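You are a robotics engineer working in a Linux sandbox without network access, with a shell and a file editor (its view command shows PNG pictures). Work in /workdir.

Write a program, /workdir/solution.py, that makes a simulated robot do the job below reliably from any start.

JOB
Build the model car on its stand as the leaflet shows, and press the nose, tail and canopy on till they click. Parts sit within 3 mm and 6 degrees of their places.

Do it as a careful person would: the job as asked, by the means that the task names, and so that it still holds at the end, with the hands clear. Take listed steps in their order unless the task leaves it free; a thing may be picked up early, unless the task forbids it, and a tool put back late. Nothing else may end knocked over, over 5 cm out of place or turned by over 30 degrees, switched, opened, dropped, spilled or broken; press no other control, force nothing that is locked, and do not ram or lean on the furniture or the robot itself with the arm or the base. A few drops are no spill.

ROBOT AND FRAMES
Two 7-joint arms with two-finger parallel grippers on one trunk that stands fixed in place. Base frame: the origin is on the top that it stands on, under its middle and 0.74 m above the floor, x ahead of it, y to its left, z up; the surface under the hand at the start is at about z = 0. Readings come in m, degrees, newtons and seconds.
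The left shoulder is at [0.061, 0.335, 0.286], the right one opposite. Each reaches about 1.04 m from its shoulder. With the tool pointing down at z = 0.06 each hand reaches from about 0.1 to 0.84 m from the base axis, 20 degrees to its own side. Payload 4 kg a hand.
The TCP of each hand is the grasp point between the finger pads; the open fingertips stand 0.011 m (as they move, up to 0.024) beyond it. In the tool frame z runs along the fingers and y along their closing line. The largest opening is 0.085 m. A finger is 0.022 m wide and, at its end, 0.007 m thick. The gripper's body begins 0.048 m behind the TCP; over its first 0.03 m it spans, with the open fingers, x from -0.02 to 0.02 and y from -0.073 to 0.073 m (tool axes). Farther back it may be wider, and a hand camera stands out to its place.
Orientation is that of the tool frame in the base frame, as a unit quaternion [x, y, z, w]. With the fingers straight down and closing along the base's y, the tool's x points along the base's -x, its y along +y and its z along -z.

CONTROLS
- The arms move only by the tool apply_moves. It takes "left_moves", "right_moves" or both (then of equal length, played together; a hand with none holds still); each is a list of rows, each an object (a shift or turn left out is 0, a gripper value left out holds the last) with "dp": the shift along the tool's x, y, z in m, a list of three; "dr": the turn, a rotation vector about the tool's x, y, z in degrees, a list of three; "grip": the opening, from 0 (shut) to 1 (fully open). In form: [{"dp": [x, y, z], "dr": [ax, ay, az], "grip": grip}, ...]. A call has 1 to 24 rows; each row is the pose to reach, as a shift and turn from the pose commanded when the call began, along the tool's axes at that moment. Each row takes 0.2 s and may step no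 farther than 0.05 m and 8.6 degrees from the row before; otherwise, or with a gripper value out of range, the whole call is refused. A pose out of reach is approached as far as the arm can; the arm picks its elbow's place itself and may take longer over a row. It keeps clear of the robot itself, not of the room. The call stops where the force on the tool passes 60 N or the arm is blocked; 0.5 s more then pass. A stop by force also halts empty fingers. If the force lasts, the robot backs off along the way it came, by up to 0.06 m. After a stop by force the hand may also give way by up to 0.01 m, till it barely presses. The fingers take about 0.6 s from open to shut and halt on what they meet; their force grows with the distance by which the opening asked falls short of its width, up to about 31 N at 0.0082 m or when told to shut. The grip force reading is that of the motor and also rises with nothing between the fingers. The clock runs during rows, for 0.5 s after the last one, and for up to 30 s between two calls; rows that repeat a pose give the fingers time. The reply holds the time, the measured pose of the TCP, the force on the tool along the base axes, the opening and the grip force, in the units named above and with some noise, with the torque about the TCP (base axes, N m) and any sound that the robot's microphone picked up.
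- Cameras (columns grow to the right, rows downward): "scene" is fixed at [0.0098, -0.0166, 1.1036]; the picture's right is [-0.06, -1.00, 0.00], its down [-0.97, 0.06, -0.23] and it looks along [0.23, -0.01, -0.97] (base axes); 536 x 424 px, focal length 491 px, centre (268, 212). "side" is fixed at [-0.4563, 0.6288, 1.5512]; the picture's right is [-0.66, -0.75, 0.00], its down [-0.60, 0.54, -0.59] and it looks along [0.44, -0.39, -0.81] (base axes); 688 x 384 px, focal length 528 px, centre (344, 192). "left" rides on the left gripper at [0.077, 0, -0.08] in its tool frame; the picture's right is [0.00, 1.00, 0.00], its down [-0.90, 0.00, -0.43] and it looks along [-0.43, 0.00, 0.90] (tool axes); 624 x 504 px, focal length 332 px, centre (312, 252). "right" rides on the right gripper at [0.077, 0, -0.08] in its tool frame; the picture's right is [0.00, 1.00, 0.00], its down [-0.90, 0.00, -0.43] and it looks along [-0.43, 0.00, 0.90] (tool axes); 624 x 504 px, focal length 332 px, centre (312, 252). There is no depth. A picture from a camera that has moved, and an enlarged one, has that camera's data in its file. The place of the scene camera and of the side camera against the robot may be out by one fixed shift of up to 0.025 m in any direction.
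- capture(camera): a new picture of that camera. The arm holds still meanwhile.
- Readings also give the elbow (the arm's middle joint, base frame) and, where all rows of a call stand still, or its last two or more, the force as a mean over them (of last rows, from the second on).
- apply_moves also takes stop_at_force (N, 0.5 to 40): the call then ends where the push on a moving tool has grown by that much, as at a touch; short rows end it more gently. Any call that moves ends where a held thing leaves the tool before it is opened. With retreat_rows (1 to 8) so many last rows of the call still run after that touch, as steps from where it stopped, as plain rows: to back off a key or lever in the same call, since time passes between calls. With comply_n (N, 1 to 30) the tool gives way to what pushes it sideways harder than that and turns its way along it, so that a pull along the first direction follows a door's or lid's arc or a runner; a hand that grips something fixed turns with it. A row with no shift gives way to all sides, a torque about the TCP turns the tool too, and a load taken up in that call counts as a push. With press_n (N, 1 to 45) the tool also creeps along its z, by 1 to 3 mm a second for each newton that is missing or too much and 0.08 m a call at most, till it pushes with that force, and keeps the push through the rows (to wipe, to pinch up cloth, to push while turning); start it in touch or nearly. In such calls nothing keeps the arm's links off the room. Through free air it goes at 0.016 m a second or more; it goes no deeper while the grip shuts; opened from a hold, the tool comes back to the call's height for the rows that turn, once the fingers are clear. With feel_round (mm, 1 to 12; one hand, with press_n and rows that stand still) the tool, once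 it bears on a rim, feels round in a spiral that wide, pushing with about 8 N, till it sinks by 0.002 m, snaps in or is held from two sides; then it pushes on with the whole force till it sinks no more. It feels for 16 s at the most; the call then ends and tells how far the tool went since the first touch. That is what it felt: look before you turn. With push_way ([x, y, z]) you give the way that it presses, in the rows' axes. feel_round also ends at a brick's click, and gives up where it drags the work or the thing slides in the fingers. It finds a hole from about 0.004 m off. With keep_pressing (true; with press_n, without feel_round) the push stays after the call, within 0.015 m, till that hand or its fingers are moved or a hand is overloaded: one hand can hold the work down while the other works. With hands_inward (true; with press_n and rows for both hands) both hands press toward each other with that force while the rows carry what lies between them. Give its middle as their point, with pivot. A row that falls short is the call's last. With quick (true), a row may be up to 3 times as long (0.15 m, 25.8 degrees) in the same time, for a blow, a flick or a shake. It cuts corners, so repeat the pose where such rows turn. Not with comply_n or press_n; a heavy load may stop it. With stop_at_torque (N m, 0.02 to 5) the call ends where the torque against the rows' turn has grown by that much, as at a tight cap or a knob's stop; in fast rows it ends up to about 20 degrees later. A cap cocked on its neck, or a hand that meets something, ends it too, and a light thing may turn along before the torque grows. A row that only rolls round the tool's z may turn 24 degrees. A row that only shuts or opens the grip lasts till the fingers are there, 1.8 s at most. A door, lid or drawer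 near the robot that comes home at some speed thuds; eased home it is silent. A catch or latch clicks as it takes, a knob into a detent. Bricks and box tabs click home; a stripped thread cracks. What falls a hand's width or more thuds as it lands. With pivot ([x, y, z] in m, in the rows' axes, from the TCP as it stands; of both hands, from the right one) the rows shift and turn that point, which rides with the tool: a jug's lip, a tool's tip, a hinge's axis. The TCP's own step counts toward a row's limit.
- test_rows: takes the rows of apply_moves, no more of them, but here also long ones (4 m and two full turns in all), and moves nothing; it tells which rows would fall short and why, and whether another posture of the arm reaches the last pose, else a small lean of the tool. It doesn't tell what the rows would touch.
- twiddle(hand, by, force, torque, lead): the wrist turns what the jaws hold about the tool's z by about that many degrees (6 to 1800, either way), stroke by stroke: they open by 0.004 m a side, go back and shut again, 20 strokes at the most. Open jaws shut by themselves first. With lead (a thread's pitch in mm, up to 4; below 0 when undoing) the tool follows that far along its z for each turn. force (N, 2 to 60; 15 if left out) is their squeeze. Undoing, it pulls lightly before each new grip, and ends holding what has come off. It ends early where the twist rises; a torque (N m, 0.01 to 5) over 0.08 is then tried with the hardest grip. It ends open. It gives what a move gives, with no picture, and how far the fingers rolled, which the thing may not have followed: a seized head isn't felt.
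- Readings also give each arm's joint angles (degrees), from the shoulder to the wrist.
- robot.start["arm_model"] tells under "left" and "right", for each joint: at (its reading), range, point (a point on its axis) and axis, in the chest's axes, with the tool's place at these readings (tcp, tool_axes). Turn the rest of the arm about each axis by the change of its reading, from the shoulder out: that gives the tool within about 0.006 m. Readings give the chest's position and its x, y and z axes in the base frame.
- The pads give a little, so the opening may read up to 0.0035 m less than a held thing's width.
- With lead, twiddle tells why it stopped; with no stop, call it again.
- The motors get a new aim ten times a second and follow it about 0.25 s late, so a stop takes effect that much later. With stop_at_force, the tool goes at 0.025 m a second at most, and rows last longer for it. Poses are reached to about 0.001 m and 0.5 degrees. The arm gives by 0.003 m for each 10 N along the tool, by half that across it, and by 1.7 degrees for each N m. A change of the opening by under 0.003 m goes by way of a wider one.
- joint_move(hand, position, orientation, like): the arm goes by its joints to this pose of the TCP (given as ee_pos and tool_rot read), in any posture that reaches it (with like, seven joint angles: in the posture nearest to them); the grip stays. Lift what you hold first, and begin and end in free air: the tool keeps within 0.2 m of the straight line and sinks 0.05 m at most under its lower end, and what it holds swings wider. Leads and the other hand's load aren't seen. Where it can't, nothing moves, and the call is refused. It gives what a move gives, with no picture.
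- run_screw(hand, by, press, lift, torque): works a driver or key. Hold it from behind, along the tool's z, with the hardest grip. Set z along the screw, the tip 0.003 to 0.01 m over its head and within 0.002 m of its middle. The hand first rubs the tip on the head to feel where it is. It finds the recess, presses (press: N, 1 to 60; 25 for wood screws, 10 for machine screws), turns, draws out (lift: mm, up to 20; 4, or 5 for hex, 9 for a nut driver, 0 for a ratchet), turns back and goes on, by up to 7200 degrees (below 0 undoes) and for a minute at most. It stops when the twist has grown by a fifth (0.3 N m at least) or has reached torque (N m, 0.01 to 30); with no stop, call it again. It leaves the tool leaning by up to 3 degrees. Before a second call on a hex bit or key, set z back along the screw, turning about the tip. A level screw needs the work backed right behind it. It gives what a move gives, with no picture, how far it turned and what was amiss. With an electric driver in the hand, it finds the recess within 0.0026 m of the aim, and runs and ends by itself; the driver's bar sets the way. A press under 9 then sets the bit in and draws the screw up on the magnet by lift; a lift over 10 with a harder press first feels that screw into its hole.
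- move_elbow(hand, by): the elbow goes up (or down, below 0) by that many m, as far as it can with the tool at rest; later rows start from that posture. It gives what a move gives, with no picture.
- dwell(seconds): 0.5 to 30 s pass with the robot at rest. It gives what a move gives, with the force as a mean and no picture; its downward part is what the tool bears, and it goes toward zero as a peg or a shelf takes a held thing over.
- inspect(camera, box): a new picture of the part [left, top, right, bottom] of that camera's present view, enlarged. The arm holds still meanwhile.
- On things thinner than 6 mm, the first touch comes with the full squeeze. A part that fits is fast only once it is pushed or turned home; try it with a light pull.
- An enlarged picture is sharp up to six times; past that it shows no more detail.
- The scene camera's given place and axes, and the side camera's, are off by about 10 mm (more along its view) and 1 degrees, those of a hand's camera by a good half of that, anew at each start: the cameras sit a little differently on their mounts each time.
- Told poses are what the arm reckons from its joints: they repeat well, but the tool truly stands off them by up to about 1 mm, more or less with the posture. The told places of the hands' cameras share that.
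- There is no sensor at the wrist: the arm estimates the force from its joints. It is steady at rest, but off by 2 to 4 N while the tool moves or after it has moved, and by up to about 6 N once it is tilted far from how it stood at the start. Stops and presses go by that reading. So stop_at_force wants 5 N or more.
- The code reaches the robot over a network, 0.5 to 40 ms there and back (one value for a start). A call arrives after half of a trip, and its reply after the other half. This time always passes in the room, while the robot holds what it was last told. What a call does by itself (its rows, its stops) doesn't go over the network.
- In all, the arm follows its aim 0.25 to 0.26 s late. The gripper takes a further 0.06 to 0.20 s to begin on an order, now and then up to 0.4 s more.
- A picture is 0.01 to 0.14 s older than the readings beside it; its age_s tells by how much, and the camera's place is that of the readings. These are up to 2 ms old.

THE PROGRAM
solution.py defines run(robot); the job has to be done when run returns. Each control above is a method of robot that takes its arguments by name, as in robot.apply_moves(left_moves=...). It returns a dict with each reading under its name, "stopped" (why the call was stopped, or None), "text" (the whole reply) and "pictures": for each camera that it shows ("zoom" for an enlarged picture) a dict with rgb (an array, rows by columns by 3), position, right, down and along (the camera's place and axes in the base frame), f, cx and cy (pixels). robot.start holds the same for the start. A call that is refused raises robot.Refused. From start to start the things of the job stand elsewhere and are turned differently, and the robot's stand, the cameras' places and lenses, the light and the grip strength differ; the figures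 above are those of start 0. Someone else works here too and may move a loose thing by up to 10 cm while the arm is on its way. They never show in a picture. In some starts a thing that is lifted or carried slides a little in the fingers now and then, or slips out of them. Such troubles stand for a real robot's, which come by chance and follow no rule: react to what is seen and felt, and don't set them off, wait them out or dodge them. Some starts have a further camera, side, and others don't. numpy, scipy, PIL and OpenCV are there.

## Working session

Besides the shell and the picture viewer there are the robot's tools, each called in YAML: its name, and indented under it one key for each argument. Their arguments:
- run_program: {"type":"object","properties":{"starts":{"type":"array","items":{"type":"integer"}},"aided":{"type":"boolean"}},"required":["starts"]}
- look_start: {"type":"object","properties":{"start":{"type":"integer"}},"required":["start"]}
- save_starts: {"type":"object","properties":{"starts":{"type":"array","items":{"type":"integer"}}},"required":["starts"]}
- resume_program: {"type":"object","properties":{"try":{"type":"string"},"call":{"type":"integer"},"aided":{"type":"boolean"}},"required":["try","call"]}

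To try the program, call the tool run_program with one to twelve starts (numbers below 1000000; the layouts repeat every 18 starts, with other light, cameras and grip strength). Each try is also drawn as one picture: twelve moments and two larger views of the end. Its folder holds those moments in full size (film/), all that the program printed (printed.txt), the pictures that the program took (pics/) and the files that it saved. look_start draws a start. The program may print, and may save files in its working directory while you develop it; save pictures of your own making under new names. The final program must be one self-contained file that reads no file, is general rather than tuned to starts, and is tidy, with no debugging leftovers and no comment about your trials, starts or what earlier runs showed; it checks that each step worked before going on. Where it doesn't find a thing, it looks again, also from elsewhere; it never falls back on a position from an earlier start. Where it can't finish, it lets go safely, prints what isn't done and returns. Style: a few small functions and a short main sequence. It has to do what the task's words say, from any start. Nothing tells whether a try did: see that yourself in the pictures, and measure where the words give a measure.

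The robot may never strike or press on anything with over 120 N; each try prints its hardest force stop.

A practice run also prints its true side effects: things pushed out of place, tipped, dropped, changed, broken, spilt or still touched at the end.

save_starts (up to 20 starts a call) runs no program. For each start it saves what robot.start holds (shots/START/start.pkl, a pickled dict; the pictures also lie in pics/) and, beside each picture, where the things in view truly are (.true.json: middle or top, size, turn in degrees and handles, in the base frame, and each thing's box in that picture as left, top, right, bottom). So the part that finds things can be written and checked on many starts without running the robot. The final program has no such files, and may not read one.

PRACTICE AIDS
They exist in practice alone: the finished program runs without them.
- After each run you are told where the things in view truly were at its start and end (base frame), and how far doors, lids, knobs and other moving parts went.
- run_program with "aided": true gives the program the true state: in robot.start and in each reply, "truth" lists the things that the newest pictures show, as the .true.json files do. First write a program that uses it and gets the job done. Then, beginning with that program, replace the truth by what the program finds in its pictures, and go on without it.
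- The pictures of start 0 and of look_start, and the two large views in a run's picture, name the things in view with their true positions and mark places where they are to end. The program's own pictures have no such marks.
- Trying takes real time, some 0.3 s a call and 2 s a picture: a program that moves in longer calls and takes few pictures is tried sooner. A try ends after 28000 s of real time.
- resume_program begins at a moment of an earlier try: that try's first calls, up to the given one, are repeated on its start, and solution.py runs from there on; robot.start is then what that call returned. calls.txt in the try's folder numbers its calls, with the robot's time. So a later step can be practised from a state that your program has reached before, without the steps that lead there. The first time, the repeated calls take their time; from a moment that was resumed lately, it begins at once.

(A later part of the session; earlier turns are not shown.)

```bash
cd /workdir && ./final.sh && cat src/8_job.py src/7_plan.py
```

```text
432:# Shades as log(red / green), log(green / blue) and log(brightness), each less that of the board.
1716 solution.py
longest line 153
# ---------------------------------------------------------------- the job

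ATTEMPTS = 20
NUDGES = MM * np.array([0 * X, 0 * X, X, -X, 0 * X, 0.7 * Y, -0.7 * Y])


class Job:
    """The two arms at the bench."""

    def __init__(self, robot):
        self.bench, self.sounds = Bench(np.eye(4)), []
        self.arms = [Arm(robot, name, self.sounds) for name in ('left', 'right')]
        self.working, self.lost_at, self.checks_due, self.nudges = self.arms[0], None, 0, cycle(NUDGES)

    def park(self, arm):
        place = downward((0.35, self.bench.board[1, 3] + 0.53 * arm.side, 0.25), 0)
        if not np.allclose(arm.aim, place, atol=0.03):
            arm.travel(place)

    def use(self, arm):
        """Gets the other arm out of this one's way."""
        self.park(self.arms[arm.side > 0])
        self.working = arm
        return arm

    def persist(self, action, *arguments):
        """Tries an action till it reports success, getting the hands free after each setback."""
        reason = 'no grasp led to its place'
        for _ in range(ATTEMPTS):
            try:
                if action(*arguments):
                    return
            except Setback as setback:
                log('SETBACK', setback)
                print(f'Setback: {setback}.')
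                reason, self.lost_at = setback, self.working.tool[:3, 3]
                self.working.troubles += [self.working.goal] * setback.weight
                self.get_clear()
        raise Setback(reason)

    def get_clear(self):
        """Draws each hand back from whatever it is near."""
        for arm in self.arms:
            if arm.tool[2, 3] < 0.22:
                with suppress(Setback):
                    arm.glide([pose(0.05 * Z) @ arm.tool if arm.held else arm.tool @ BACK_OFF], pace=0.3)

    def get_ready(self, arm):
        """Calibrates an arm's camera, brings the second arm into line with the first, and looks over the arm's side."""
        arm.camera_offset = np.zeros(3)
        car = calibrate(self.use(arm))
        if self.arms[arm.side > 0].board_colour is None:
            self.bench, arm.wall = Bench(car), car[1, 3] - TO_WALL
        elif norm(offset := (self.bench.car - car)[:3, 3]) < 5 * MM:
            arm.camera_offset = offset
            arm.shift_readings(offset)
        else:
            self.bench.car = car
        for aside in (0.13, 0.4):
            survey(arm, self.bench, self.bench.board[:3, 3] + (0.02, aside * arm.side, 0), 0.19)
        return True

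    def find(self, part):
        """The loose parts of this kind. If one is missing, looks for it where it was lost, and then all round."""
        bench, middle = self.bench, self.bench.board[:3, 3]
        stretches = [middle + (ahead, aside * side, 0) for ahead, aside, side in product((0.06, -0.02), (0.25, 0.05, 0.45), SIDES)]
        looks = [(point, 0.3, None) for point in stretches] + [(point, 0.15, part) for point in stretches[:6]]
        if self.lost_at is not None and bench.missing(part):
            bench.forget_near(self.lost_at)
            near = np.clip(self.lost_at, middle - (0, 0.45, 0), middle + (0.06, 0.45, 0))
            looks = [(near, 0.25, None), (near, 0.15, part)] + looks
        for point, width, lost in looks:
            if not bench.missing(part, LIKELY if lost or self.lost_at is None else SURE):
                break
            survey(self.use(self.arms[int(point[1] < middle[1])]), bench, point, width, lost)
        found = [body for body in bench.loose if body.shape is part]
        if not found:
            bench.loose, self.checks_due = [], 1
            raise Setback(f'no {part.name} is to be seen')
        in_the_way = [body for body in found if bench.ground(body.corners).max() > 0.02
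                      and not any(bench.in_place(body, later) for later in LEAFLET[bench.done + 1:])]
        return in_the_way or found

    def fetch(self, step):
        """Picks the step's part up, turning it over from hand to hand if need be; gives the arm that holds it."""
        bodies = self.find(step.part)
        picks = Picks(self.bench, self.arms, bodies)
        plan = (picks.to_mount(step) or picks.to_stand_up() or picks.to_hand_over() or picks.to_shift()
                or Picks(self.bench, self.arms, bodies, askew=True).to_shift())
        if not plan:
            self.bench.loose = [body for body in self.bench.loose if body.shape is not step.part and body.score > SURE]
            if any(self.bench.in_place(body, step) for body in bodies):
                self.checks_due = 1
            else:
                self.drag(bodies[0])
            self.bench.forget_near(bodies[0].centre)
            for arm in self.arms:
                arm.troubles.clear()
            raise Setback(f'the {step.part.name} cannot be gripped where it lies')
        arm, body, grasp, *second = plan
        log('PLAN', step.part.name, arm.name, grasp.cost, grasp.width, grasp.tool[:3, 2], len(second), arm.reply['time_s'])
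        self.use(arm).travel(body.pose @ grasp.tool @ BACK_OFF, FULLY_OPEN)
        body = see_loose(arm, self.bench, body)
        self.bench.loose.remove(body)
        arm.take(body, grasp)
        arm.glide([pose(0.05 * Z) @ arm.aim], pace=0.4)
        see_held(arm)
        return self.hand_over(arm, *second) if second else arm

    def drag(self, body):
        """Draws a part to where there is more room, under the shut fingertips."""
        if plan := plan_drag(self.bench, self.arms, body):
            arm, touch, shift = plan
            log('DRAG', arm.name, body.shape.name, body.centre, shift, touch[:3, 2])
            self.use(arm).touch(touch)
            arm.follow([pose(share * shift) @ arm.aim for share in np.linspace(0, 1, 16)], press_n=7)
            log('  dragged', (arm.tool - touch)[:3, 3] / MM, arm.reading('force'))
            arm.lift_off()

    def hand_over(self, giver, grasp):
        """Passes the held part to the other arm, and gives that arm."""
        taker = self.arms[giver.side > 0]
        giver.travel(plan_meeting(self.bench, giver, taker, giver.grasp, grasp)[1])
        taker.travel(giver.tool @ giver.held.pose @ grasp.tool @ pose(-0.1 * Z), grasp.width + SPREAD)
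        see_held(giver)
        body, gap = giver.held.moved(giver.tool), gap_between_hands(giver.grasp, grasp)
        if gap < 0.5 * MM or angle_between(taker.aim, body.pose @ grasp.tool) > 30:
            raise Setback('the hands would meet')
        taker.take(body, grasp)
        self.working = taker
        giver.let_go(giver.held_width + SPREAD)
        giver.glide([giver.aim @ pose(-0.03 * Z)])
        see_held(self.use(taker))
        return taker

    def set_down(self, arm):
        """Puts the held part on a free spot."""
        with suppress(Setback):
            see_held(arm)
        body = plan_set_down(self.bench, self.arms, self.use(arm))
        log('SET DOWN', body.centre, body.pose[2, :3])
        arm.travel(pose(0.045 * Z) @ body.pose @ arm.grasp.tool)
        with suppress(Setback):
            see_held(arm)
        goal = body.pose @ arm.grasp.tool
        if arm.creep(pose(0.008 * Z) @ goal, 7, speed=0.025) < 3 * MM:
            arm.creep(pose(-0.5 * MM * Z) @ goal, 7)
        self.bench.loose.append(arm.held.moved(arm.tool))
        arm.let_go(arm.held_width + SPREAD)

    def line_up(self, arm, place, trust):
        """Looks at the held part and at the car; gives the tool's pose that seats the part, if that is right below."""
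        see_held(arm, trust)
        goal = see_car(arm, self.bench, arm.held.moved(arm.tool)) @ place @ arm.grasp.tool
        return goal if norm((goal - arm.tool)[:2, 3]) < 5 * MM and angle_between(goal, arm.tool) < 6 else None

    def insert(self, arm, step, place, height):
        """Lowers the held part from over its place, the last bit by feel; tells whether it went in."""
        entry, outward = (step.guided + 7) * MM * Z, 1.5 * MM * unit(self.bench.car[:3, :2] @ step.position[:2])
        if (goal := self.line_up(arm, place, 0.02)) is None:
            return False
        arm.glide([raised(pose(outward) @ goal, arm.aim[2, 3])])
        if arm.creep(pose(entry + outward) @ goal, 8, speed=0.025) > 2 * MM or (goal := self.line_up(arm, place, 0.15)) is None:
            return False
        goal = pose(goal[:3, :3] @ next(self.nudges) * (1, 1, 0)) @ goal
        arm.glide([pose(entry) @ goal])
        self.sounds.clear()
        arm.creep(pose(height * Z) @ goal, 8)
        log('  lowered', height / MM, (arm.tool - goal)[:3, 3] / MM, arm.reading('force'))
        return (arm.tool - goal)[2, 3] < max(height + MM, step.guided * MM)

    def mount(self, arm, step):
        """Carries the held part to its place, puts it in and lets go; tells whether this grasp allowed that."""
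        for _ in range(4):
            if not (plan := plan_mount(self.bench, arm, step)):
                return False
            place, height = plan
            over = pose((arm.skyline - Body(step.part, place).corners[:, 2].min()) * Z)
            arm.travel(over @ self.bench.car @ place @ arm.grasp.tool)
            if self.insert(arm, step, place, height):
                self.checks_due = 2
                arm.let_go(arm.held_width + RELEASE)
                return True
            arm.glide([raised(arm.aim, arm.goal[2, 3])], pace=0.3)
        raise Setback(f'the {step.part.name} does not go into its place')

    def clicked(self):
        return any(word in sound for sound in self.sounds for word in ('snap', 'click'))

    def press(self, step):
        """Presses the part with the shut fingers, harder and harder if it is to click; gives how high it then stands."""
        touch = downward(apply(self.bench.car @ step.place, np.multiply(step.top, MM)) + fingertip(0) * Z, 0)
        arm = self.use(min(self.arms, key=lambda arm: arm.strain(touch)[0] + 3 * (arm is not self.working)))
        arm.touch(touch)
        for force in (8, 12, 17, 24, 32) if step.clicks else (8,):
            if step.clicks and self.clicked():
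                break
            arm.follow([arm.aim] * 6, press_n=force)
            arm.aim = arm.tool
            log('  press', force, (arm.tool - touch)[:3, 3] / MM, arm.reading('force'), self.sounds)
        proud = (arm.tool - touch)[2, 3]
        arm.lift_off()
        arm.glide([touch @ BACK_OFF], pace=0.3)
        return proud

    def attempt(self, step):
        """One try at a step of the leaflet; tells whether its part now sits in its place."""
        for arm in self.arms:
            if arm.held:
                self.set_down(arm)
        place = (self.bench.car @ step.place)[:3, 3]
        if self.checks_due:
            self.working.travel(downward(place + 0.11 * Z, 0))
            return self.make_sure(step)
        try:
            return self.mount(self.fetch(step), step) and self.make_sure(step)
        except Slip:
            self.checks_due = int(norm(self.working.tool[:2, 3] - place[:2]) < 0.04)
            raise

    def make_sure(self, step):
        """Looks at the part that was put on, and presses it home if it is to click or may not be fully down."""
        down, seen = see_mounted(self.working, self.bench, step)
        if down and self.bench.in_place(seen, step, 1.1 * MM, 3, SURE) and not step.clicks:
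            return True
        if self.bench.in_place(seen, step):
            proud = self.press(step)
            _, seen = see_mounted(self.working, self.bench, step)
            log('  pressed', proud / MM, self.sounds)
            if -5 * MM < proud < 2 * MM and self.bench.in_place(seen, step, 2.6 * MM, 7, SURE) and (self.clicked() or not step.clicks):
                return True
        self.checks_due -= 1
        self.bench.loose += [Body(step.part, seen.pose)] if seen and not self.checks_due else []
        raise Setback(f'the {step.part.name} does not sit in its place')

    def carry_out(self, step):
        for arm in self.arms:
            arm.skyline, arm.troubles = self.bench.built.corners[:, 2].max() + 0.015, []
        self.persist(self.attempt, step)
        self.bench.done += 1
        self.sounds.clear()
        self.lost_at, self.checks_due, self.nudges = None, 0, cycle(NUDGES)

    def leave(self):
        """Sets down what is still held and takes both hands away from the car."""
        for arm in sorted(self.arms, key=lambda arm: arm is not self.working):
            if arm.held:
                self.set_down(arm)
            self.park(arm)
        return True

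    def empty_hands(self):
        """Lowers what is still held onto whatever lies below it, and lets go."""
        for arm in self.arms:
            if arm.held:
                with suppress(Setback):
                    arm.creep(pose(-arm.held.moved(arm.tool).corners[:, 2].min() * Z) @ arm.aim, 7, speed=0.025)
                    arm.let_go(arm.held_width + SPREAD)


def run(robot):
    job = Job(robot)
    try:
        for arm in reversed(job.arms):
            job.persist(job.get_ready, arm)
        for step in LEAFLET:
            job.carry_out(step)
        print('The car is built.')
    except Setback as setback:
        print(f"Stopped: {setback}. Not mounted: {', '.join(step.part.name for step in LEAFLET[job.bench.done:])}.")
    with suppress(Setback):
        job.persist(job.leave)
    job.empty_hands()
# ---------------------------------------------------------------- choosing grasps and places

SPREAD = 8 * MM
RELEASE = 4 * MM
TO_WALL = 0.645
TO_LEAFLET = 0.2
ROBOT_FEET = np.array([(x + 0.055 * np.cos(a), y + 0.055 * np.sin(a), z)
                       for x, y in ((0.01, 0), (0.061, 0.335), (0.061, -0.335))
                       for a in np.arange(0, 6.28, 0.15) for z in np.arange(0, 0.4, 0.01)])


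def cheapest(options, extra_cost, enough=12):
    """Of entries (cost, *option), an option that costs least with its extra cost, which is worked out only as needed."""
    least, chosen = np.inf, None
    for cost, *option in sorted(options, key=lambda entry: entry[0]):
        if cost >= least or not enough:
            break
        total = cost + extra_cost(*option)
        enough -= bool(total < np.inf)
        if total < least:
            least, chosen = total, option
    return chosen


def tightness(gap):
    return 3 * MM / gap if gap > MM else np.inf


class Room:
    """The room that there is for a hand between the things on the bench, apart from one."""

    def __init__(self, bench, apart_from=None):
        clouds = [body.cloud for body in (Body(CHOCKS, bench.board), bench.built, *bench.loose) if body is not apart_from]
        self.bench, self.points = bench, np.vstack([ROBOT_FEET, apply(bench.board, BOARD.ridges[0, ::3]), *clouds])
        reached = (apart_from.cloud - bench.board[:3, 3]) @ (1, 0, -0.5) if apart_from else ()
        self.to_leaflet = np.max(reached, initial=TO_LEAFLET)

    def gap(self, tool, opening):
        """How far the hand keeps from the things, the ground, the leaflet, and the walls behind it and to the right."""
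        hand = hand_at(tool, opening), Body(WRIST_AND_CAMERA, tool)
        corners = np.vstack([body.corners for body in hand])
        ahead, aside, up = (corners - self.bench.board[:3, 3]).T
        outer = np.minimum(np.where(up < 0.28, np.where(abs(aside) < 0.27, self.to_leaflet, 0.25) + up / 2, 0.43) - ahead, TO_WALL - 0.035 + aside).min()
        gap = min(outer, self.bench.gap(corners))
        return gap if gap < 0 else min(gap, *(body.clearance(self.points) for body in hand))

    def holding_cost(self, tool, width):
        """How tight it is to come to this pose with open fingers and to shut them there, or the other way round."""
        cost = 0
        for back, opening in ((0, width), (0, width + SPREAD), (0.025, width + SPREAD), (0.06, FULLY_OPEN)):
            if cost < np.inf:
                cost = max(cost, tightness(self.gap(tool @ pose(-back * Z), opening)))
        return cost

    def release_height(self, tool, width, most):
        """How far above this pose, at which a part sits in its place, there is room to let go; endless if over most (mm)."""
        heights = np.arange(0, most + 0.1, 0.5) * MM if tool[2, 2] < -0.8 else ()
        first = bisect_left(heights, True, key=lambda height: all(
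            self.gap(pose(height * Z) @ tool, opening) > 0.6 * MM for opening in (width + RELEASE, width)))
        return heights[first] if first < len(heights) else np.inf

    def free_spots(self, radius):
        """Points on the ground near the car with that much room round them, each with a cost."""
        spots = np.array(list(product(np.arange(-0.06, 0.15, 0.03), np.arange(-0.45, 0.46, 0.03), [0]))) + self.bench.board[:3, 3]
        spots[:, 2] = self.bench.ground(spots)
        spare = KDTree(self.points[:, :2]).query(spots[:, :2])[0] - radius
        return [(0.1 / room + 5 * abs(spot[1]), spot) for room, spot in zip(spare, spots) if room > 0.005]


class Picks:
    """The ways for the arms to pick up one of these loose parts, each as (cost, arm, body, grasp)."""

    def __init__(self, bench, arms, bodies, askew=False):
        self.bench, self.arms, self.part = bench, arms, bodies[0].shape
        grasps = self.part.skewed_grasps if askew else self.part.grasps
        self.rooms, self.costs, self.ways = {body: Room(bench, body) for body in bodies}, {}, []
        for arm, body in product(arms, bodies):
            strains = arm.strain(body.pose @ [grasp.tool for grasp in grasps])
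            self.ways += [(strain + grasp.cost, arm, body, grasp) for strain, grasp in zip(strains, grasps) if strain < np.inf]

    def cost(self, _, body, grasp):
        if (body, grasp) not in self.costs:
            self.costs[body, grasp] = self.rooms[body].holding_cost(body.pose @ grasp.tool, grasp.width)
        return self.costs[body, grasp]

    def to_mount(self, step):
        """The best pick after which the same hand can mount the part."""
        options = []
        for arm, twin in product(self.arms, self.part.twins):
            ways, place = [way for way in self.ways if way[1] is arm], self.bench.car @ step.place @ twin
            strains = arm.strain([place @ grasp.tool for *_, grasp in ways]) if ways else []
            options += [(cost + strain + 6 * np.arccos(-0.999 * pick[2].tool[2, 2]), *pick, place) for (cost, *pick), strain in zip(ways, strains)]

        def extra_cost(arm, body, grasp, place):
            cost = self.cost(arm, body, grasp)
            return cost + (cost < np.inf and 400 * self.rooms[body].release_height(place @ grasp.tool, grasp.width, step.guided - 1.5))

        chosen = cheapest(options, extra_cost)
        return chosen and chosen[:3]

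    def to_stand_up(self):
        """The best pick after which the same hand can set the part down upright."""
        return cheapest([way for way in self.ways if stands_it_up(self.part, way[3])], self.cost)

    def to_hand_over(self):
        """The best pick after which the other hand can take the part from above, followed by that second grasp."""
        seconds = [grasp for grasp in self.part.grasps if stands_it_up(self.part, grasp)]
        firm = [way for way in self.ways if way[3].cost < 9]
        options = [(cost + second.cost + 8 * (1 + second.tool[2, 2]), *pick, second)
                   for (cost, *pick), second in product(firm, seconds) if -0.75 < pick[2].tool[:3, 2] @ second.tool[:3, 2] < 0.3]

        def extra_cost(arm, body, grasp, second):
            cost = self.cost(arm, body, grasp)
            cost += cost < np.inf and 2 * tightness(gap_between_hands(grasp, second) - MM)
            return cost + (cost < np.inf and plan_meeting(self.bench, arm, self.arms[arm.side > 0], grasp, second)[0])

        return cheapest(options, extra_cost)

    def to_shift(self):
        """The best pick of any kind."""
        return cheapest(self.ways, self.cost)


@cache
def stands_it_up(part, grasp):
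    lowest = min(body.corners[:, 2].min() for body in (hand_at(grasp.tool, grasp.width + SPREAD), Body(WRIST_AND_CAMERA, grasp.tool)))
    return grasp.tool[2, 2] < -0.45 and lowest > part.corners[:, 2].min() + 2 * MM


def gap_between_hands(first, second):
    """How far two open hands keep from each other when they have these grasps on one part."""
    hands = [(hand_at(grasp.tool, grasp.width + SPREAD), hand_at(grasp.tool, grasp.width), Body(WRIST_AND_CAMERA, grasp.tool))
             for grasp in (first, second)]
    return min(one.clearance(apply(other.pose, other.shape.ridges[0, ::2]))
               for ones, others in (hands, hands[::-1]) for one, other in product(ones, others))


def plan_meeting(bench, giver, taker, first, second):
    """The cost of the best place left of the car for passing a part from one grasp to the other, and the giver's pose there."""
    towards, back = first.tool[:3, 2], second.tool[:3, 2]
    middle = frame((first.tool + second.tool)[:3, 3] / 2, -towards - back, towards - back)
    parts = np.array([pose((x, bench.car[1, 3] + aside, 0.15)) @ turn(Z, yaw - 90 * giver.side) @ inv(middle)
                      for x, aside, yaw in product(bench.board[0, 3] + np.array([0.03, 0.09]), (0.18, 0.24), (-25, 0, 25))])
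    costs = giver.strain(parts @ first.tool) + taker.strain(parts @ second.tool)
    return costs.min(), parts[costs.argmin()] @ first.tool


def plan_drag(bench, arms, body):
    """An arm, its pose with the shut fingertips on top of a part, and a shift after which the part can be picked up."""
    room, cloud = Room(bench), body.cloud
    top = cloud[(cloud[:, 2] - 2 * norm((cloud - body.centre)[:, :2], axis=1)).argmax()]
    touches = np.array([downward(top, heading) @ turn(Y, lean) @ pose(-fingertip(0) * Z)
                        for heading in range(0, 360, 30) for lean in (0, 30)])
    shifts = [length * way for length in (0.03, 0.06, 0.1) for way in compass(12)]
    for shift in sorted(shifts, key=lambda shift: 0.2 * norm(shift) - body.moved(pose(shift)).clearance(room.points, 0.03)):
        steps = np.linspace(0, shift, 16)
        steps[:, 2] = [max(min(bench.gap(cloud), 0) - bench.gap(cloud + step), 0) for step in steps]
        path, gentle = [pose(step) for step in steps[[0, 1, 4, 8, 11, 15]]], np.diff(steps[:, 2]).max() < 1.5 * MM + norm(shift) / 20
        gaps = [body.moved(at).clearance(room.points) for at in path]
        if gentle and min(gaps) > min(gaps[0], 0) - MM and Picks(bench, arms, [body.moved(path[-1])]).to_shift():
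            options = [(strain, arm, touch) for arm in arms
                       for strain, touch in zip(arm.strain(touches) + arm.strain(path[-1] @ touches), touches)]
            if chosen := cheapest(options, lambda _, touch: tightness(min(room.gap(at @ touch, 0) for at in path))):
                return *chosen, shift
    return None


def plan_mount(bench, arm, step):
    """Which way round the held part goes into its place in the car's frame, and at what height to let go of it."""
    room, places = Room(bench), step.place @ step.part.twins

    def height(place):
        return room.release_height(bench.car @ place @ arm.grasp.tool, arm.held_width, step.guided)

    chosen = cheapest(zip(arm.strain(bench.car @ places @ arm.grasp.tool), places), lambda place: 400 * height(place))
    return chosen and (chosen[0], height(chosen[0]))


def plan_set_down(bench, arms, arm):
    """Where to set the held part down so that the next pick gets it further: upright, else on a side, else as it hangs."""
    room, part, options = Room(bench), arm.held.shape, []
    spots = room.free_spots(part.radius)
    later = np.minimum(arm.strain([downward(spot, 0) for _, spot in spots]), 15)
    spots = leading(((-cost - strain - 5 * norm(spot - arm.tool[:3, 3]), spot) for (cost, spot), strain in zip(spots, later)), 100)
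    ups = [(50 * (1 - up[2]), up) for up in part.rests] + [(150, -arm.grasp.tool[:3, 2])]
    for (cost, up), yaw, (merit, spot) in product(ups, range(0, 360, 30), spots[:16] + spots[16::8]):
        body = resting(part, up, yaw)
        options.append((cost - merit, body.moved(pose(spot - (*body.centre[:2], body.corners[:, 2].min())))))
    strains = arm.strain([body.pose for _, body in options] @ arm.grasp.tool)
    options = [(cost + strain, body) for (cost, body), strain in zip(options, strains)]

    def holding_cost(body):
        return room.holding_cost(pose(MM * Z) @ body.pose @ arm.grasp.tool, arm.held_width)

    def leads_on(body):
        picks = Picks(bench, arms, [body])
        return picks.to_mount(LEAFLET[bench.done]) if body.pose[2, 2] > 0.9 else picks.to_stand_up() or picks.to_hand_over()

    roomy = (body for cost, body in sorted(options, key=lambda entry: entry[0]) if cost + holding_cost(body) < np.inf)
    chosen = list(islice(filter(leads_on, islice(roomy, 0, 90, 3)), 1))
    chosen = chosen or cheapest(options, lambda body: min(holding_cost(body), 200), 500)
    if not chosen:
        raise Setback(f'there is nowhere to set the {part.name} down')
    return chosen[0]
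```

```bash
cd /workdir && cat src/6_look.py src/4_search.py
```

```text
# ---------------------------------------------------------------- looking

def levelled(car):
    return frame((*car[:2, 3], 0), Z, car[:3, 0])


def match_chassis(view, car):
    guesses = [pose(Z * z * MM) @ car @ turn(Z, yaw) for z in range(-28, 29, 4) for yaw in (-4, -2, 0, 2, 4)]
    return match(view, [Body(CHASSIS, guess) for guess in guesses], 0.025, tries=5, count=1000)


def scattered(body, reach, yaws):
    """Guesses at a body that may stand that far off, and be turned."""
    shifts = np.arange(-reach, reach + MM, 0.03)
    return [body.moved(pose((x, y, 0)) @ turn(Z, yaw, body.centre)) for x, y, yaw in product(shifts, shifts, yaws)]


def overlook(arm, point):
    """A picture from high over a point of the table."""
    arm.travel(downward((*point[:2], 0.36), 0) @ turn(Y, 12), FULLY_OPEN)
    return arm.look()


def find_car(arm):
    """Looks for the chassis from high up and then closely, from one place after another; gives the car's pose."""
    for aside in (0, 0.25, -0.15):
        _, rough = find_stand(overlook(arm, (0.32, aside * arm.side)))
        above = downward((*rough.centre[:2], 0.25), 0)
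        if arm.strain(above)[0] < np.inf:
            arm.travel(above)
            view = arm.look(rough.corners, 0.07)
            score, chassis = match_chassis(view, rough.pose)
            log('find car', _, score, view=view, bodies=[chassis])
            if score > LIKELY:
                return levelled(front_first(view, chassis.pose))
    raise Setback('the chassis is not to be seen')


def common_shift(readings):
    """From pairs of the tool's and its camera's poses: the level shift of the tool that keeps the camera fixed on it."""
    effects = np.vstack([np.column_stack([X, Y, tool[:3, :3]]) for tool, _ in readings])
    gaps = np.hstack([(camera - tool)[:3, 3] for tool, camera in readings])
    return np.linalg.lstsq(effects, gaps, rcond=None)[0][:3] * (1, 1, 0)


def calibrate(arm):
    """Looks at the chassis from several sides to learn how the camera sits on the hand; gives the car's pose."""
    car, overview, sights = find_car(arm), arm.look(), []
    readings = [(arm.tool, overview.told)]
    for heading, aside in ((0, 0.07), (0, -0.07), (-45, 0), (70, 0.05), (130, 0)):
        arm.travel(downward((*car[:2, 3], 0.16), -heading * arm.side) @ pose(Y * aside))
        view = arm.look(Body(STAND, car).corners, 0.02)
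        readings.append((arm.tool, view.told))
        score, chassis = match_chassis(view, car)
        log('chassis', score, view=view, bodies=[chassis])
        if score > 0.5:
            sights.append((view.told, inv(view.pose) @ chassis.pose))
    if len(sights) < 4:
        raise Setback('the chassis is not seen clearly')

    def unpack(values):
        return twist(values[:6]), pose((*values[6:8], 0)) @ car @ turn(Z, values[8])

    def misses(values):
        mount, placed = unpack(values)
        return np.ravel([apply(told @ mount @ seen - placed, box(0.05, 0.03, (0.04, 0.06))) for told, seen in sights])

    solved = least_squares(misses, np.zeros(9), loss='soft_l1', f_scale=0.2 * MM)
    log('calibrated', arm.name, solved.x[:3] / MM, np.degrees(solved.x[3:6]), solved.x[6:], solved.fun.std() / MM)
    if solved.fun.std() > 0.4 * MM:
        raise Setback('the views of the chassis do not agree')
    arm.shift_readings(common_shift(readings))
    arm.board_colour, (arm.mount, car) = board_colour(overview, car), unpack(solved.x)
    return car


def survey(arm, bench, point, width, lost=None):
    """Looks down on the table round a point and notes the parts that lie there; a lost one may lie anyhow, even on the car."""
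    def near(spot):
        ahead, aside, _ = spot - bench.board[:3, 3]
        return abs(spot[1] - point[1]) < width and -0.31 < ahead < (0.26 if lost else 0.22) and abs(aside) < 0.6

    arm.travel(downward((*point[:2], 0.36), 0) @ turn(Y, 12), FULLY_OPEN)
    view = arm.look()
    bench.loose = [body for body in bench.loose if body.score > SURE or not near(body.centre)]
    log('survey', point, lost and lost.name, view=view)
    for colour in [lost.colour] if lost else PALETTE:
        parts, tried = [lost] if lost else bench.wanted(colour), []
        while any(map(bench.missing, parts)):
            spots = [(spot, reach) for spot, reach in likely_spots(view, bench, colour, lost)
                     if near(spot) and all(norm(spot - other) > 0.008 for other in tried)]
            if not spots:
                break
            spot, reach = spots[0]
            tried.append(spot)
            close = arm.look(spot[None], 0.06 + reach)
            score, body = identify(close, bench, parts, spot, reach, anyhow=bool(lost))
            log('found', body.shape.name, score, body.centre, body.pose[2, :3], view=close, bodies=[body])
            if score > LIKELY and not any(bench.in_place(body, step, 0.01) for step in LEAFLET[:bench.done]):
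                bench.loose.append(body)


def see_loose(arm, bench, body):
    """Looks closely at a loose part and notes how it lies; gives it if that is much as was thought."""
    bench.loose.remove(body)
    view, part = arm.look(body.corners, 0.015), body.shape
    score, seen = best(settle(view, bench, guess) for guess in (body, slide(view, body, 0.008)[1]))
    afresh = identify(view, bench, bench.wanted(part.colour), apply(body.pose, part.coloured.centre), 0.008)
    score, seen = likeliest(view, [(1.03 * score, seen), afresh])
    seen.pose = min(seen.pose @ seen.shape.twins, key=lambda twin: angle_between(twin, body.pose))
    log('before pick', score, (seen.centre - body.centre) / MM, rotation_vector(inv(body.pose) @ seen.pose), view=view, bodies=[seen])
    shift, angle = norm(seen.centre - body.centre), angle_between(seen.pose, body.pose)
    if score < (DOUBTFUL if shift < 3 * MM and angle < 5 else LIKELY):
        raise Setback(f'the {part.name} is no longer there')
    bench.loose.append(seen)
    if seen.shape is not part or shift > 8 * MM or angle > 25:
        raise Setback(f'the {part.name} lies otherwise')
    return seen


def see_held(arm, trust=0.02):
    """Finds how the part sits in the fingers, between which it may have slid and turned. Trust favours how it last sat."""
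    body, tool = arm.held.moved(arm.tool), arm.tool
    view, pads = arm.look(body.corners, 0.012), apply(tool, 0.015 * Z)
    unmoved_score, unmoved = refine(view, body, reaches=FINE[2:], slack=UNMOVED)
    shown = len(view.edges(body, (), 600)[0])
    for widest, enough in (((0, 6, 0), 0.62), ((24, 90, 18), 0.42)):
        turns = [turn(axis, angle, pads) for axis, most in zip(tool[:3, :3].T, widest) if most for angle in range(-most, most + 1, 6)]
        guesses = [body.moved(pose(depth * MM * tool[:3, 2]) @ turned) for turned in turns for depth in (-4, 0, 4, 8)]
        guesses = [guess for guess in guesses if len(view.edges(guess, (), 600)[0]) >= 0.6 * shown]
        slid_score, slid = match(view, guesses, 0.01, tries=3 + len(turns) // 4)
        score, seen = best([refine(view, body, reaches=FINE), (slid_score - 0.04, slid)])
        if score < unmoved_score + trust:
            seen = unmoved
        if body.shape is PANEL:
            score, seen = likeliest(view, [(1.03 * score, seen)] + [refine(view, seen.reversed(axis)) for axis in (X, Y, Z)])
        log('held', score, (seen.centre - body.centre) @ tool[:3, :3] / MM, rotation_vector(seen.pose @ inv(body.pose)) @ tool[:3, :3], view=view, bodies=[seen])
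        if score > enough:
            arm.held = seen.moved(inv(tool))
            return
    raise Setback(f'the {body.shape.name} is not to be seen in the fingers')


def confirm_car(arm, bench, seen):
    """Looks from higher up whether the car really stands where it was seen, and notes its place if it has been moved."""
    here = arm.aim
    arm.travel(downward((*bench.car[:2, 3], 0.25), 0))
    view, held = arm.look(), [arm.held.moved(arm.tool)] if arm.held else []
    fits = [match(view, guesses, reach, held, 8, slack=UPRIGHT, count=3000)[1]
            for guesses, reach in (([seen], 0.003), (scattered(seen, 0.09, range(-30, 31, 3)), 0.018))]
    score, found = best((support(view, body, held, 4500, 0.8 * MM), body) for body in fits)
    log('car far', score, (found.centre - seen.centre) / MM, rotation_vector(found.pose @ inv(seen.pose)), view=view, bodies=[found, *held])
    if score < 0.5:
        raise Setback('the car is not to be seen')
    if norm(found.centre - seen.centre) > 3 * MM:
        bench.car = levelled(found.pose)
        raise Setback('the stand has been moved')
    arm.travel(here)


def see_car(arm, bench, part):
    """The car's pose as the arm sees it from where it is, past that part."""
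    built, options = bench.built, {'slack': UPRIGHT, 'count': 3000}
    view = arm.look(built.corners)
    moved_score, moved = match(view, [built], 0.006, [part], **options)
    _, seen = best([refine(view, built, [part], FINE, **options), (moved_score - 0.08, moved)])
    log('car', _, support(view, seen, [part], 4500, 0.8 * MM), (seen.centre - built.centre) / MM, rotation_vector(seen.pose @ inv(built.pose)), view=view, bodies=[seen, part])
    if support(view, seen, [part], 4500, 0.8 * MM) < 0.65:
        confirm_car(arm, bench, seen)
    bench.car = levelled(seen.pose)
    return seen.pose


def see_mounted(arm, bench, step):
    """Whether the part looks fully down in its place, and the part as seen near there (None if it is not)."""
    arm.follow([arm.aim] * 2, FULLY_OPEN)
    car = see_car(arm, bench, Body(step.part, bench.car @ step.place))
    body, built = Body(step.part, car @ step.place), [Body(bench.built.shape, car)]
    view = arm.look(body.corners, 0.015)
    down_score, down = best([refine(view, body, built, FINE, slack=SEATED), match(view, [body], 0.004, built, slack=SEATED)])
    guesses = [body.moved(pose(height * MM * Z) @ turn(axis, 12, body.centre))
               for height in np.arange(3, step.guided + 10, 4) for axis in (0 * X, X, -X, Y, -Y)]
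    free_score, free = match(view, guesses, 0.006, built)
    score, seen = best([(down_score, down), (free_score - 0.1, free)])
    log('mounted', step.part.name, down_score, (down.centre - body.centre) / MM, rotation_vector(inv(body.pose) @ down.pose), free_score, (free.centre - body.centre) / MM, view=view, bodies=[seen] + built)
    coloured = view.colours[step.part.colour][view.mask([Body(step.part.coloured, seen.pose)])]
    return seen is down, replace(seen, score=score) if score > 0.42 and coloured.sum() > 0.3 * len(coloured) else None
# ---------------------------------------------------------------- finding the stand and the parts

DOUBTFUL, LIKELY, SURE = 0.25, 0.45, 0.55


def colours_at(view, points):
    pixels = view.project(points).astype(np.float32).reshape(len(points), -1, 2)
    return cv2.remap(view.rgb, pixels, None, cv2.INTER_LINEAR, borderMode=cv2.BORDER_REPLICATE).reshape(points.shape)


def board_colour(view, car):
    """The colour of the board on both sides of the stand, whatever parts lie about on it."""
    points = np.array([(x * side, y, 12) for x in range(130, 260, 4) for y in range(-90, 120, 4) for side in SIDES])
    colours = np.log(colours_at(view, apply(car, points * MM)) + 1.0)
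    return np.exp(np.median(colours - colours[:, 1:2], axis=0) + np.median(colours[:, 1])) - 1


def find_stand(view):
    """The bare chassis on its stand, maybe end for end, from their edges in a plan of the table; gives a score and the body."""
    ground = np.moveaxis(np.mgrid[0:0.62:0.003, -0.42:0.42:0.003, 0.034:1][..., 0], 0, 2) + view.eye * Y
    plan = cv2.GaussianBlur(np.sqrt(np.float32(colours_at(view, ground))), (0, 0), 0.8)
    field = ((np.gradient(plan, axis=0) + 1j * np.gradient(plan, axis=1)) ** 2).sum(2)
    field = np.complex64(field / (abs(field) + 0.03))[..., None].view(np.float32)
    (points, ways), matches = assembly(0).outline(Z, 2000), []
    for turned in (turn(Z, yaw) for yaw in range(-180, 0, 2)):
        pattern = np.zeros((101, 101, 1), np.complex64)
        pattern[(*np.int32(apply(turned, points)[:, :2].T / 0.003 + 50.5), 0)] = (apply(turned, ways) @ (1j, -1, 0)) ** 2
        _, score, _, (column, row) = cv2.minMaxLoc(cv2.matchTemplate(field, pattern.view(np.float32), cv2.TM_CCORR))
        matches.append((score, Body(assembly(0), pose(ground[row + 50, column + 50] * (1, 1, 0)) @ turned)))
    return best(slide(view, body, 0.02, count=600) for _, body in leading(matches, 10))


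def front_first(view, car):
    """Turns the car's frame toward the orange FRONT mark on the stand."""
    mark = np.array(list(product(range(75, 118), range(-60, -51), [28]))) * MM
    return max((car, car @ turn(Z, 180)),
               key=lambda turned: np.percentile(colours_at(view, apply(turned, mark)) @ (1.0, 0, -1), 90))


class Bench:
    """The board, the car with so many of the leaflet's steps done, and the loose parts, all as last seen."""

    def __init__(self, car):
        self.board, self.car, self.done, self.loose = car, car, 0, []

    @property
    def built(self):
        return Body(assembly(self.done), self.car)

    def mounted(self, colour):
        """The pieces of the mounted parts that have this colour."""
        return [Body(step.part.coloured, self.car @ step.place) for step in LEAFLET[:self.done] if step.part.colour == colour]

    def wanted(self, colour):
        """The kinds of part of this colour that are still to be mounted."""
        return list(dict.fromkeys(step.part for step in LEAFLET[self.done:] if step.part.colour == colour))

    def missing(self, part, score=SURE):
        """Whether more of this kind are still to be mounted than have been seen that clearly."""
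        found = sum(body.shape is part and body.score > score for body in self.loose)
        return found < sum(step.part is part for step in LEAFLET[self.done:])

    def forget_near(self, point):
        """Forgets the loose parts round a point, where they may have been knocked."""
        self.loose = [body for body in self.loose if norm((body.centre - point)[:2]) > 0.12]

    def in_place(self, body, step, distance=5 * MM, degrees=20, score=0):
        """Whether the body was seen that clearly, and is that near to the step's place as seen from above."""
        wanted = Body(step.part, self.car @ step.place)
        return (body and body.shape is step.part and body.score > score and norm((body.centre - wanted.centre)[:2]) < distance
                and angle_between(body.pose, wanted.pose @ step.part.twins).min() < degrees)

    def ground(self, points):
        """The height of the table, the board or the stand under the points."""
        under = [(abs(apply(inv(place), points) - shape.centre) < shape.half)[:, :2].all(1)
                 for shape, place in ((STAND, self.car), (BOARD, self.board))]
        return np.select(under, [28 * MM, 12 * MM], 0)

    def gap(self, points):
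        return (points[:, 2] - self.ground(points)).min()

    def depth_in_car(self, body):
        return -self.built.clearance(body.cloud[::3], most=0)

    def raised_by_car(self, point, radius):
        """How high over the stand the car would bear a thing that lay on it there."""
        cloud = self.built.cloud
        return cloud[norm((cloud - point)[:, :2], axis=1) < radius, 2].max(initial=28 * MM) - 28 * MM


def resting(part, up, yaw):
    return Body(part, turn(Z, yaw) @ frame((0, 0, 0), up, np.roll(up, 1) * (1, 1, 0.9)).T)


def lying_guesses(view, bench, part, up, spot, leans):
    """The ways for a part to lie this side up, flat or over an edge, with its coloured middle seen toward the spot."""
    around = compass(24)
    uphill = bench.ground(spot + part.radius * around) @ around
    raised = bench.raised_by_car(spot, part.radius / 3)
    yaws = range(0, 180 if part.reversible and abs(up[2]) > 0.99 else 360, 6 if part.radius > 0.04 else 10)
    for yaw, lean in product(yaws, leans if norm(uphill) > MM else [0]):
        body = resting(part, up, yaw).moved(turn(unit(np.cross(uphill, Z)), lean))
        middle = apply(body.pose, part.coloured.centre)
        height = spot[2] - bench.gap(body.corners + spot - middle) + 0.8 * raised
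        yield body.moved(pose(view.on_level(view.project(spot), height) - middle))


def colour_share(view, body):
    """How well the body's outline and the patch of its colour agree, from 0 to 1."""
    inside, coloured = view.mask([Body(body.shape.coloured, body.pose)]), view.colours[body.shape.colour]
    near = cv2.dilate(np.uint8(inside), None, iterations=round(5 * MM * view.scale(body.centre))) > 0
    glare = view.colours['beige'] & ~coloured
    agreeing = np.count_nonzero(inside & coloured) + 0.5 * np.count_nonzero(inside & glare)
    return agreeing / (np.count_nonzero(inside | near & coloured) + 1)


def laid_flat(view, bench, body):
    """The body turned onto its nearest side, and moved along the line of sight till it lies on the ground or the car."""
    up = max(body.shape.rests, key=lambda rest: body.pose[2, :3] @ rest) @ body.pose[:3, :3].T
    body = body.moved(turn(unit(np.cross(up, Z)), np.degrees(np.arccos(min(up[2], 1))), body.centre))
    rising = (view.eye - body.centre) / (view.eye - body.centre)[2]
    for _ in range(2):
        body = body.moved(pose(-rising * bench.gap(body.cloud)))
    if bench.depth_in_car(body) > 2.5 * MM:
        while (depth := bench.depth_in_car(body)) > 0.5 * MM:
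            body = body.moved(pose(rising * depth))
    return body


def settle(view, bench, body):
    """Fits a body that lies on the ground or on the car, flat if the picture allows; gives a score and the body."""
    if body.shape is WHEELS:
        body = replace(body, pose=body.pose @ turn(Y, np.degrees(np.arctan2(body.pose[2, 0], body.pose[2, 2]))))
    free_support, free = refine(view, body, bench.loose)
    sunk = max(bench.ground(free.cloud).min() - free.cloud[:, 2].min(), bench.depth_in_car(free) - 5 * MM)
    afloat = bench.gap(free.cloud) - 0.07 * (bench.ground(free.centre[None])[0] > 0.02)
    doubt = 0.12 + 0.03 * max(sunk, afloat, 0) / MM
    score, body = best([refine(view, laid_flat(view, bench, free), bench.loose, slack=ON_THE_FLAT), (free_support - doubt, free)])
    return max(score + 0.02 * body.pose[2, 2], 0) * np.sqrt(colour_share(view, body)), body


def likeliest(view, scored):
    """Of scored poses of one part, that which explains the most edges, such as those of the holes in its underside."""
    def merit(score, body):
        cells = np.rint(view.edges(body, (), 5000)[1] / (1.5 * MM * view.scale(body.centre)))
        return score * len(np.unique(cells, axis=0)) ** 0.3

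    score, body = max(scored, key=lambda entry: merit(*entry))
    return score, replace(body, score=score)


def identify(view, bench, parts, spot, reach, anyhow=False):
    """Which of the parts lies near the spot, on one of its sides or else anyhow; gives a score and the body."""
    likely, all_ways = [], Rotation.create_group('I').apply(unit(np.array([0.2, 0.1, 1])))
    for part, up in ((part, up) for part in parts for up in [*part.rests, *all_ways[:60 * anyhow]]):
        guesses = lying_guesses(view, bench, part, up, spot, [0] if anyhow else [0, 10, 20])
        slid = leading((slide(view, guess, reach, count=120, colour=part.colour) for guess in guesses), 8)
        likely += leading(((score * colour_share(view, body), body) for score, body in slid), 3)
    score, body = best(settle(view, bench, body) for _, body in leading(likely, 40 if anyhow else 8))
    if DOUBTFUL < score < 0.75:
        leaned = [body.moved(turn(axis, 11, body.centre)) for axis in compass(6)]
        score, body = best([(score, body), *(settle(view, bench, slide(view, guess, 0.004)[1]) for guess in leaned)])
    alike = [Body(part, body.pose @ pose(body.shape.core.centre - part.core.centre))
             for part in parts if np.allclose(part.core.half, body.shape.core.half, atol=2 * MM)]
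    return likeliest(view, [(score, body)] + [settle(view, bench, other.reversed(axis)) for other in alike for axis in (0 * X, X, Y, Z)])


def patches(view, colour, known, region=True):
    """The middles and lengths of a region's patches of a colour, apart from the known bodies and the robot; nearest first."""
    hidden = cv2.dilate(np.uint8(view.mask([*known, *view.blockers, Body(TRUNK_AND_POSTS, np.eye(4))])), None, iterations=3) > 0
    mask = cv2.blur(np.float32(view.colours[colour] & region & ~hidden), (9, 9)) > 0.4
    _, _, boxes, middles = cv2.connectedComponentsWithStats(np.uint8(mask))
    found = []
    for (_, _, width, height, area), spot in zip(boxes[1:], view.on_level(middles[1:], 0.025)):
        scale = view.scale(spot)
        if (60 if colour == 'amber' else 300) < area / (scale * MM) ** 2 < 20000:
            found.append((spot, max(width, height) / scale))
    return sorted(found, key=lambda patch: norm(patch[0] - view.eye))


def likely_spots(view, bench, colour, lost):
    """Spots, each with a reach, at which to look for parts of a colour. On the car, a dashboard shows only against the floor."""
    if not lost:
        found = [(spot, 0.15 * size) for spot, size in patches(view, colour, [*bench.loose, bench.built])]
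    else:
        found = [(spot, 0.3 * size) for spot, size in patches(view, colour, bench.loose + bench.mounted(colour))]
    if lost is DASHBOARD:
        found += [(spot, 0.1 * size) for spot, size in patches(view, colour, bench.loose, view.mask(bench.mounted('beige')))]
    return [(spot, 0.008 + reach) for spot, reach in found]
```

```bash
cd /workdir && cp solution.py dev/final_041.py && cp -r src src_041 && grep -n "truth\|open(\|pickle" solution.py; head -30 solution.py
```

```text
"""Builds the model car on its stand, in the order of the leaflet.

Each part has a small solid model whose edges are fitted to the hand cameras' pictures: to find
it, to see how it sits in the fingers, and to check it on the car. Poses are 4 x 4 matrices in m.
The car's frame lies on the table under the stand's middle, x to the car's front and z up.
"""
from bisect import bisect_left
from contextlib import suppress
from dataclasses import dataclass, replace
from functools import cache, cached_property
from itertools import cycle, islice, product

import cv2
import numpy as np
from numpy.linalg import inv, norm
from scipy.optimize import least_squares
from scipy.spatial import ConvexHull, KDTree
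from scipy.spatial.transform import Rotation

MM = 0.001
X, Y, Z = np.eye(3)
SIDES = (1, -1)


class Setback(Exception):
    """A step did not work; it may be tried again after a new look. The weight tells how much to shun the same way."""
    weight = 1


class OutOfReach(Setback):
```

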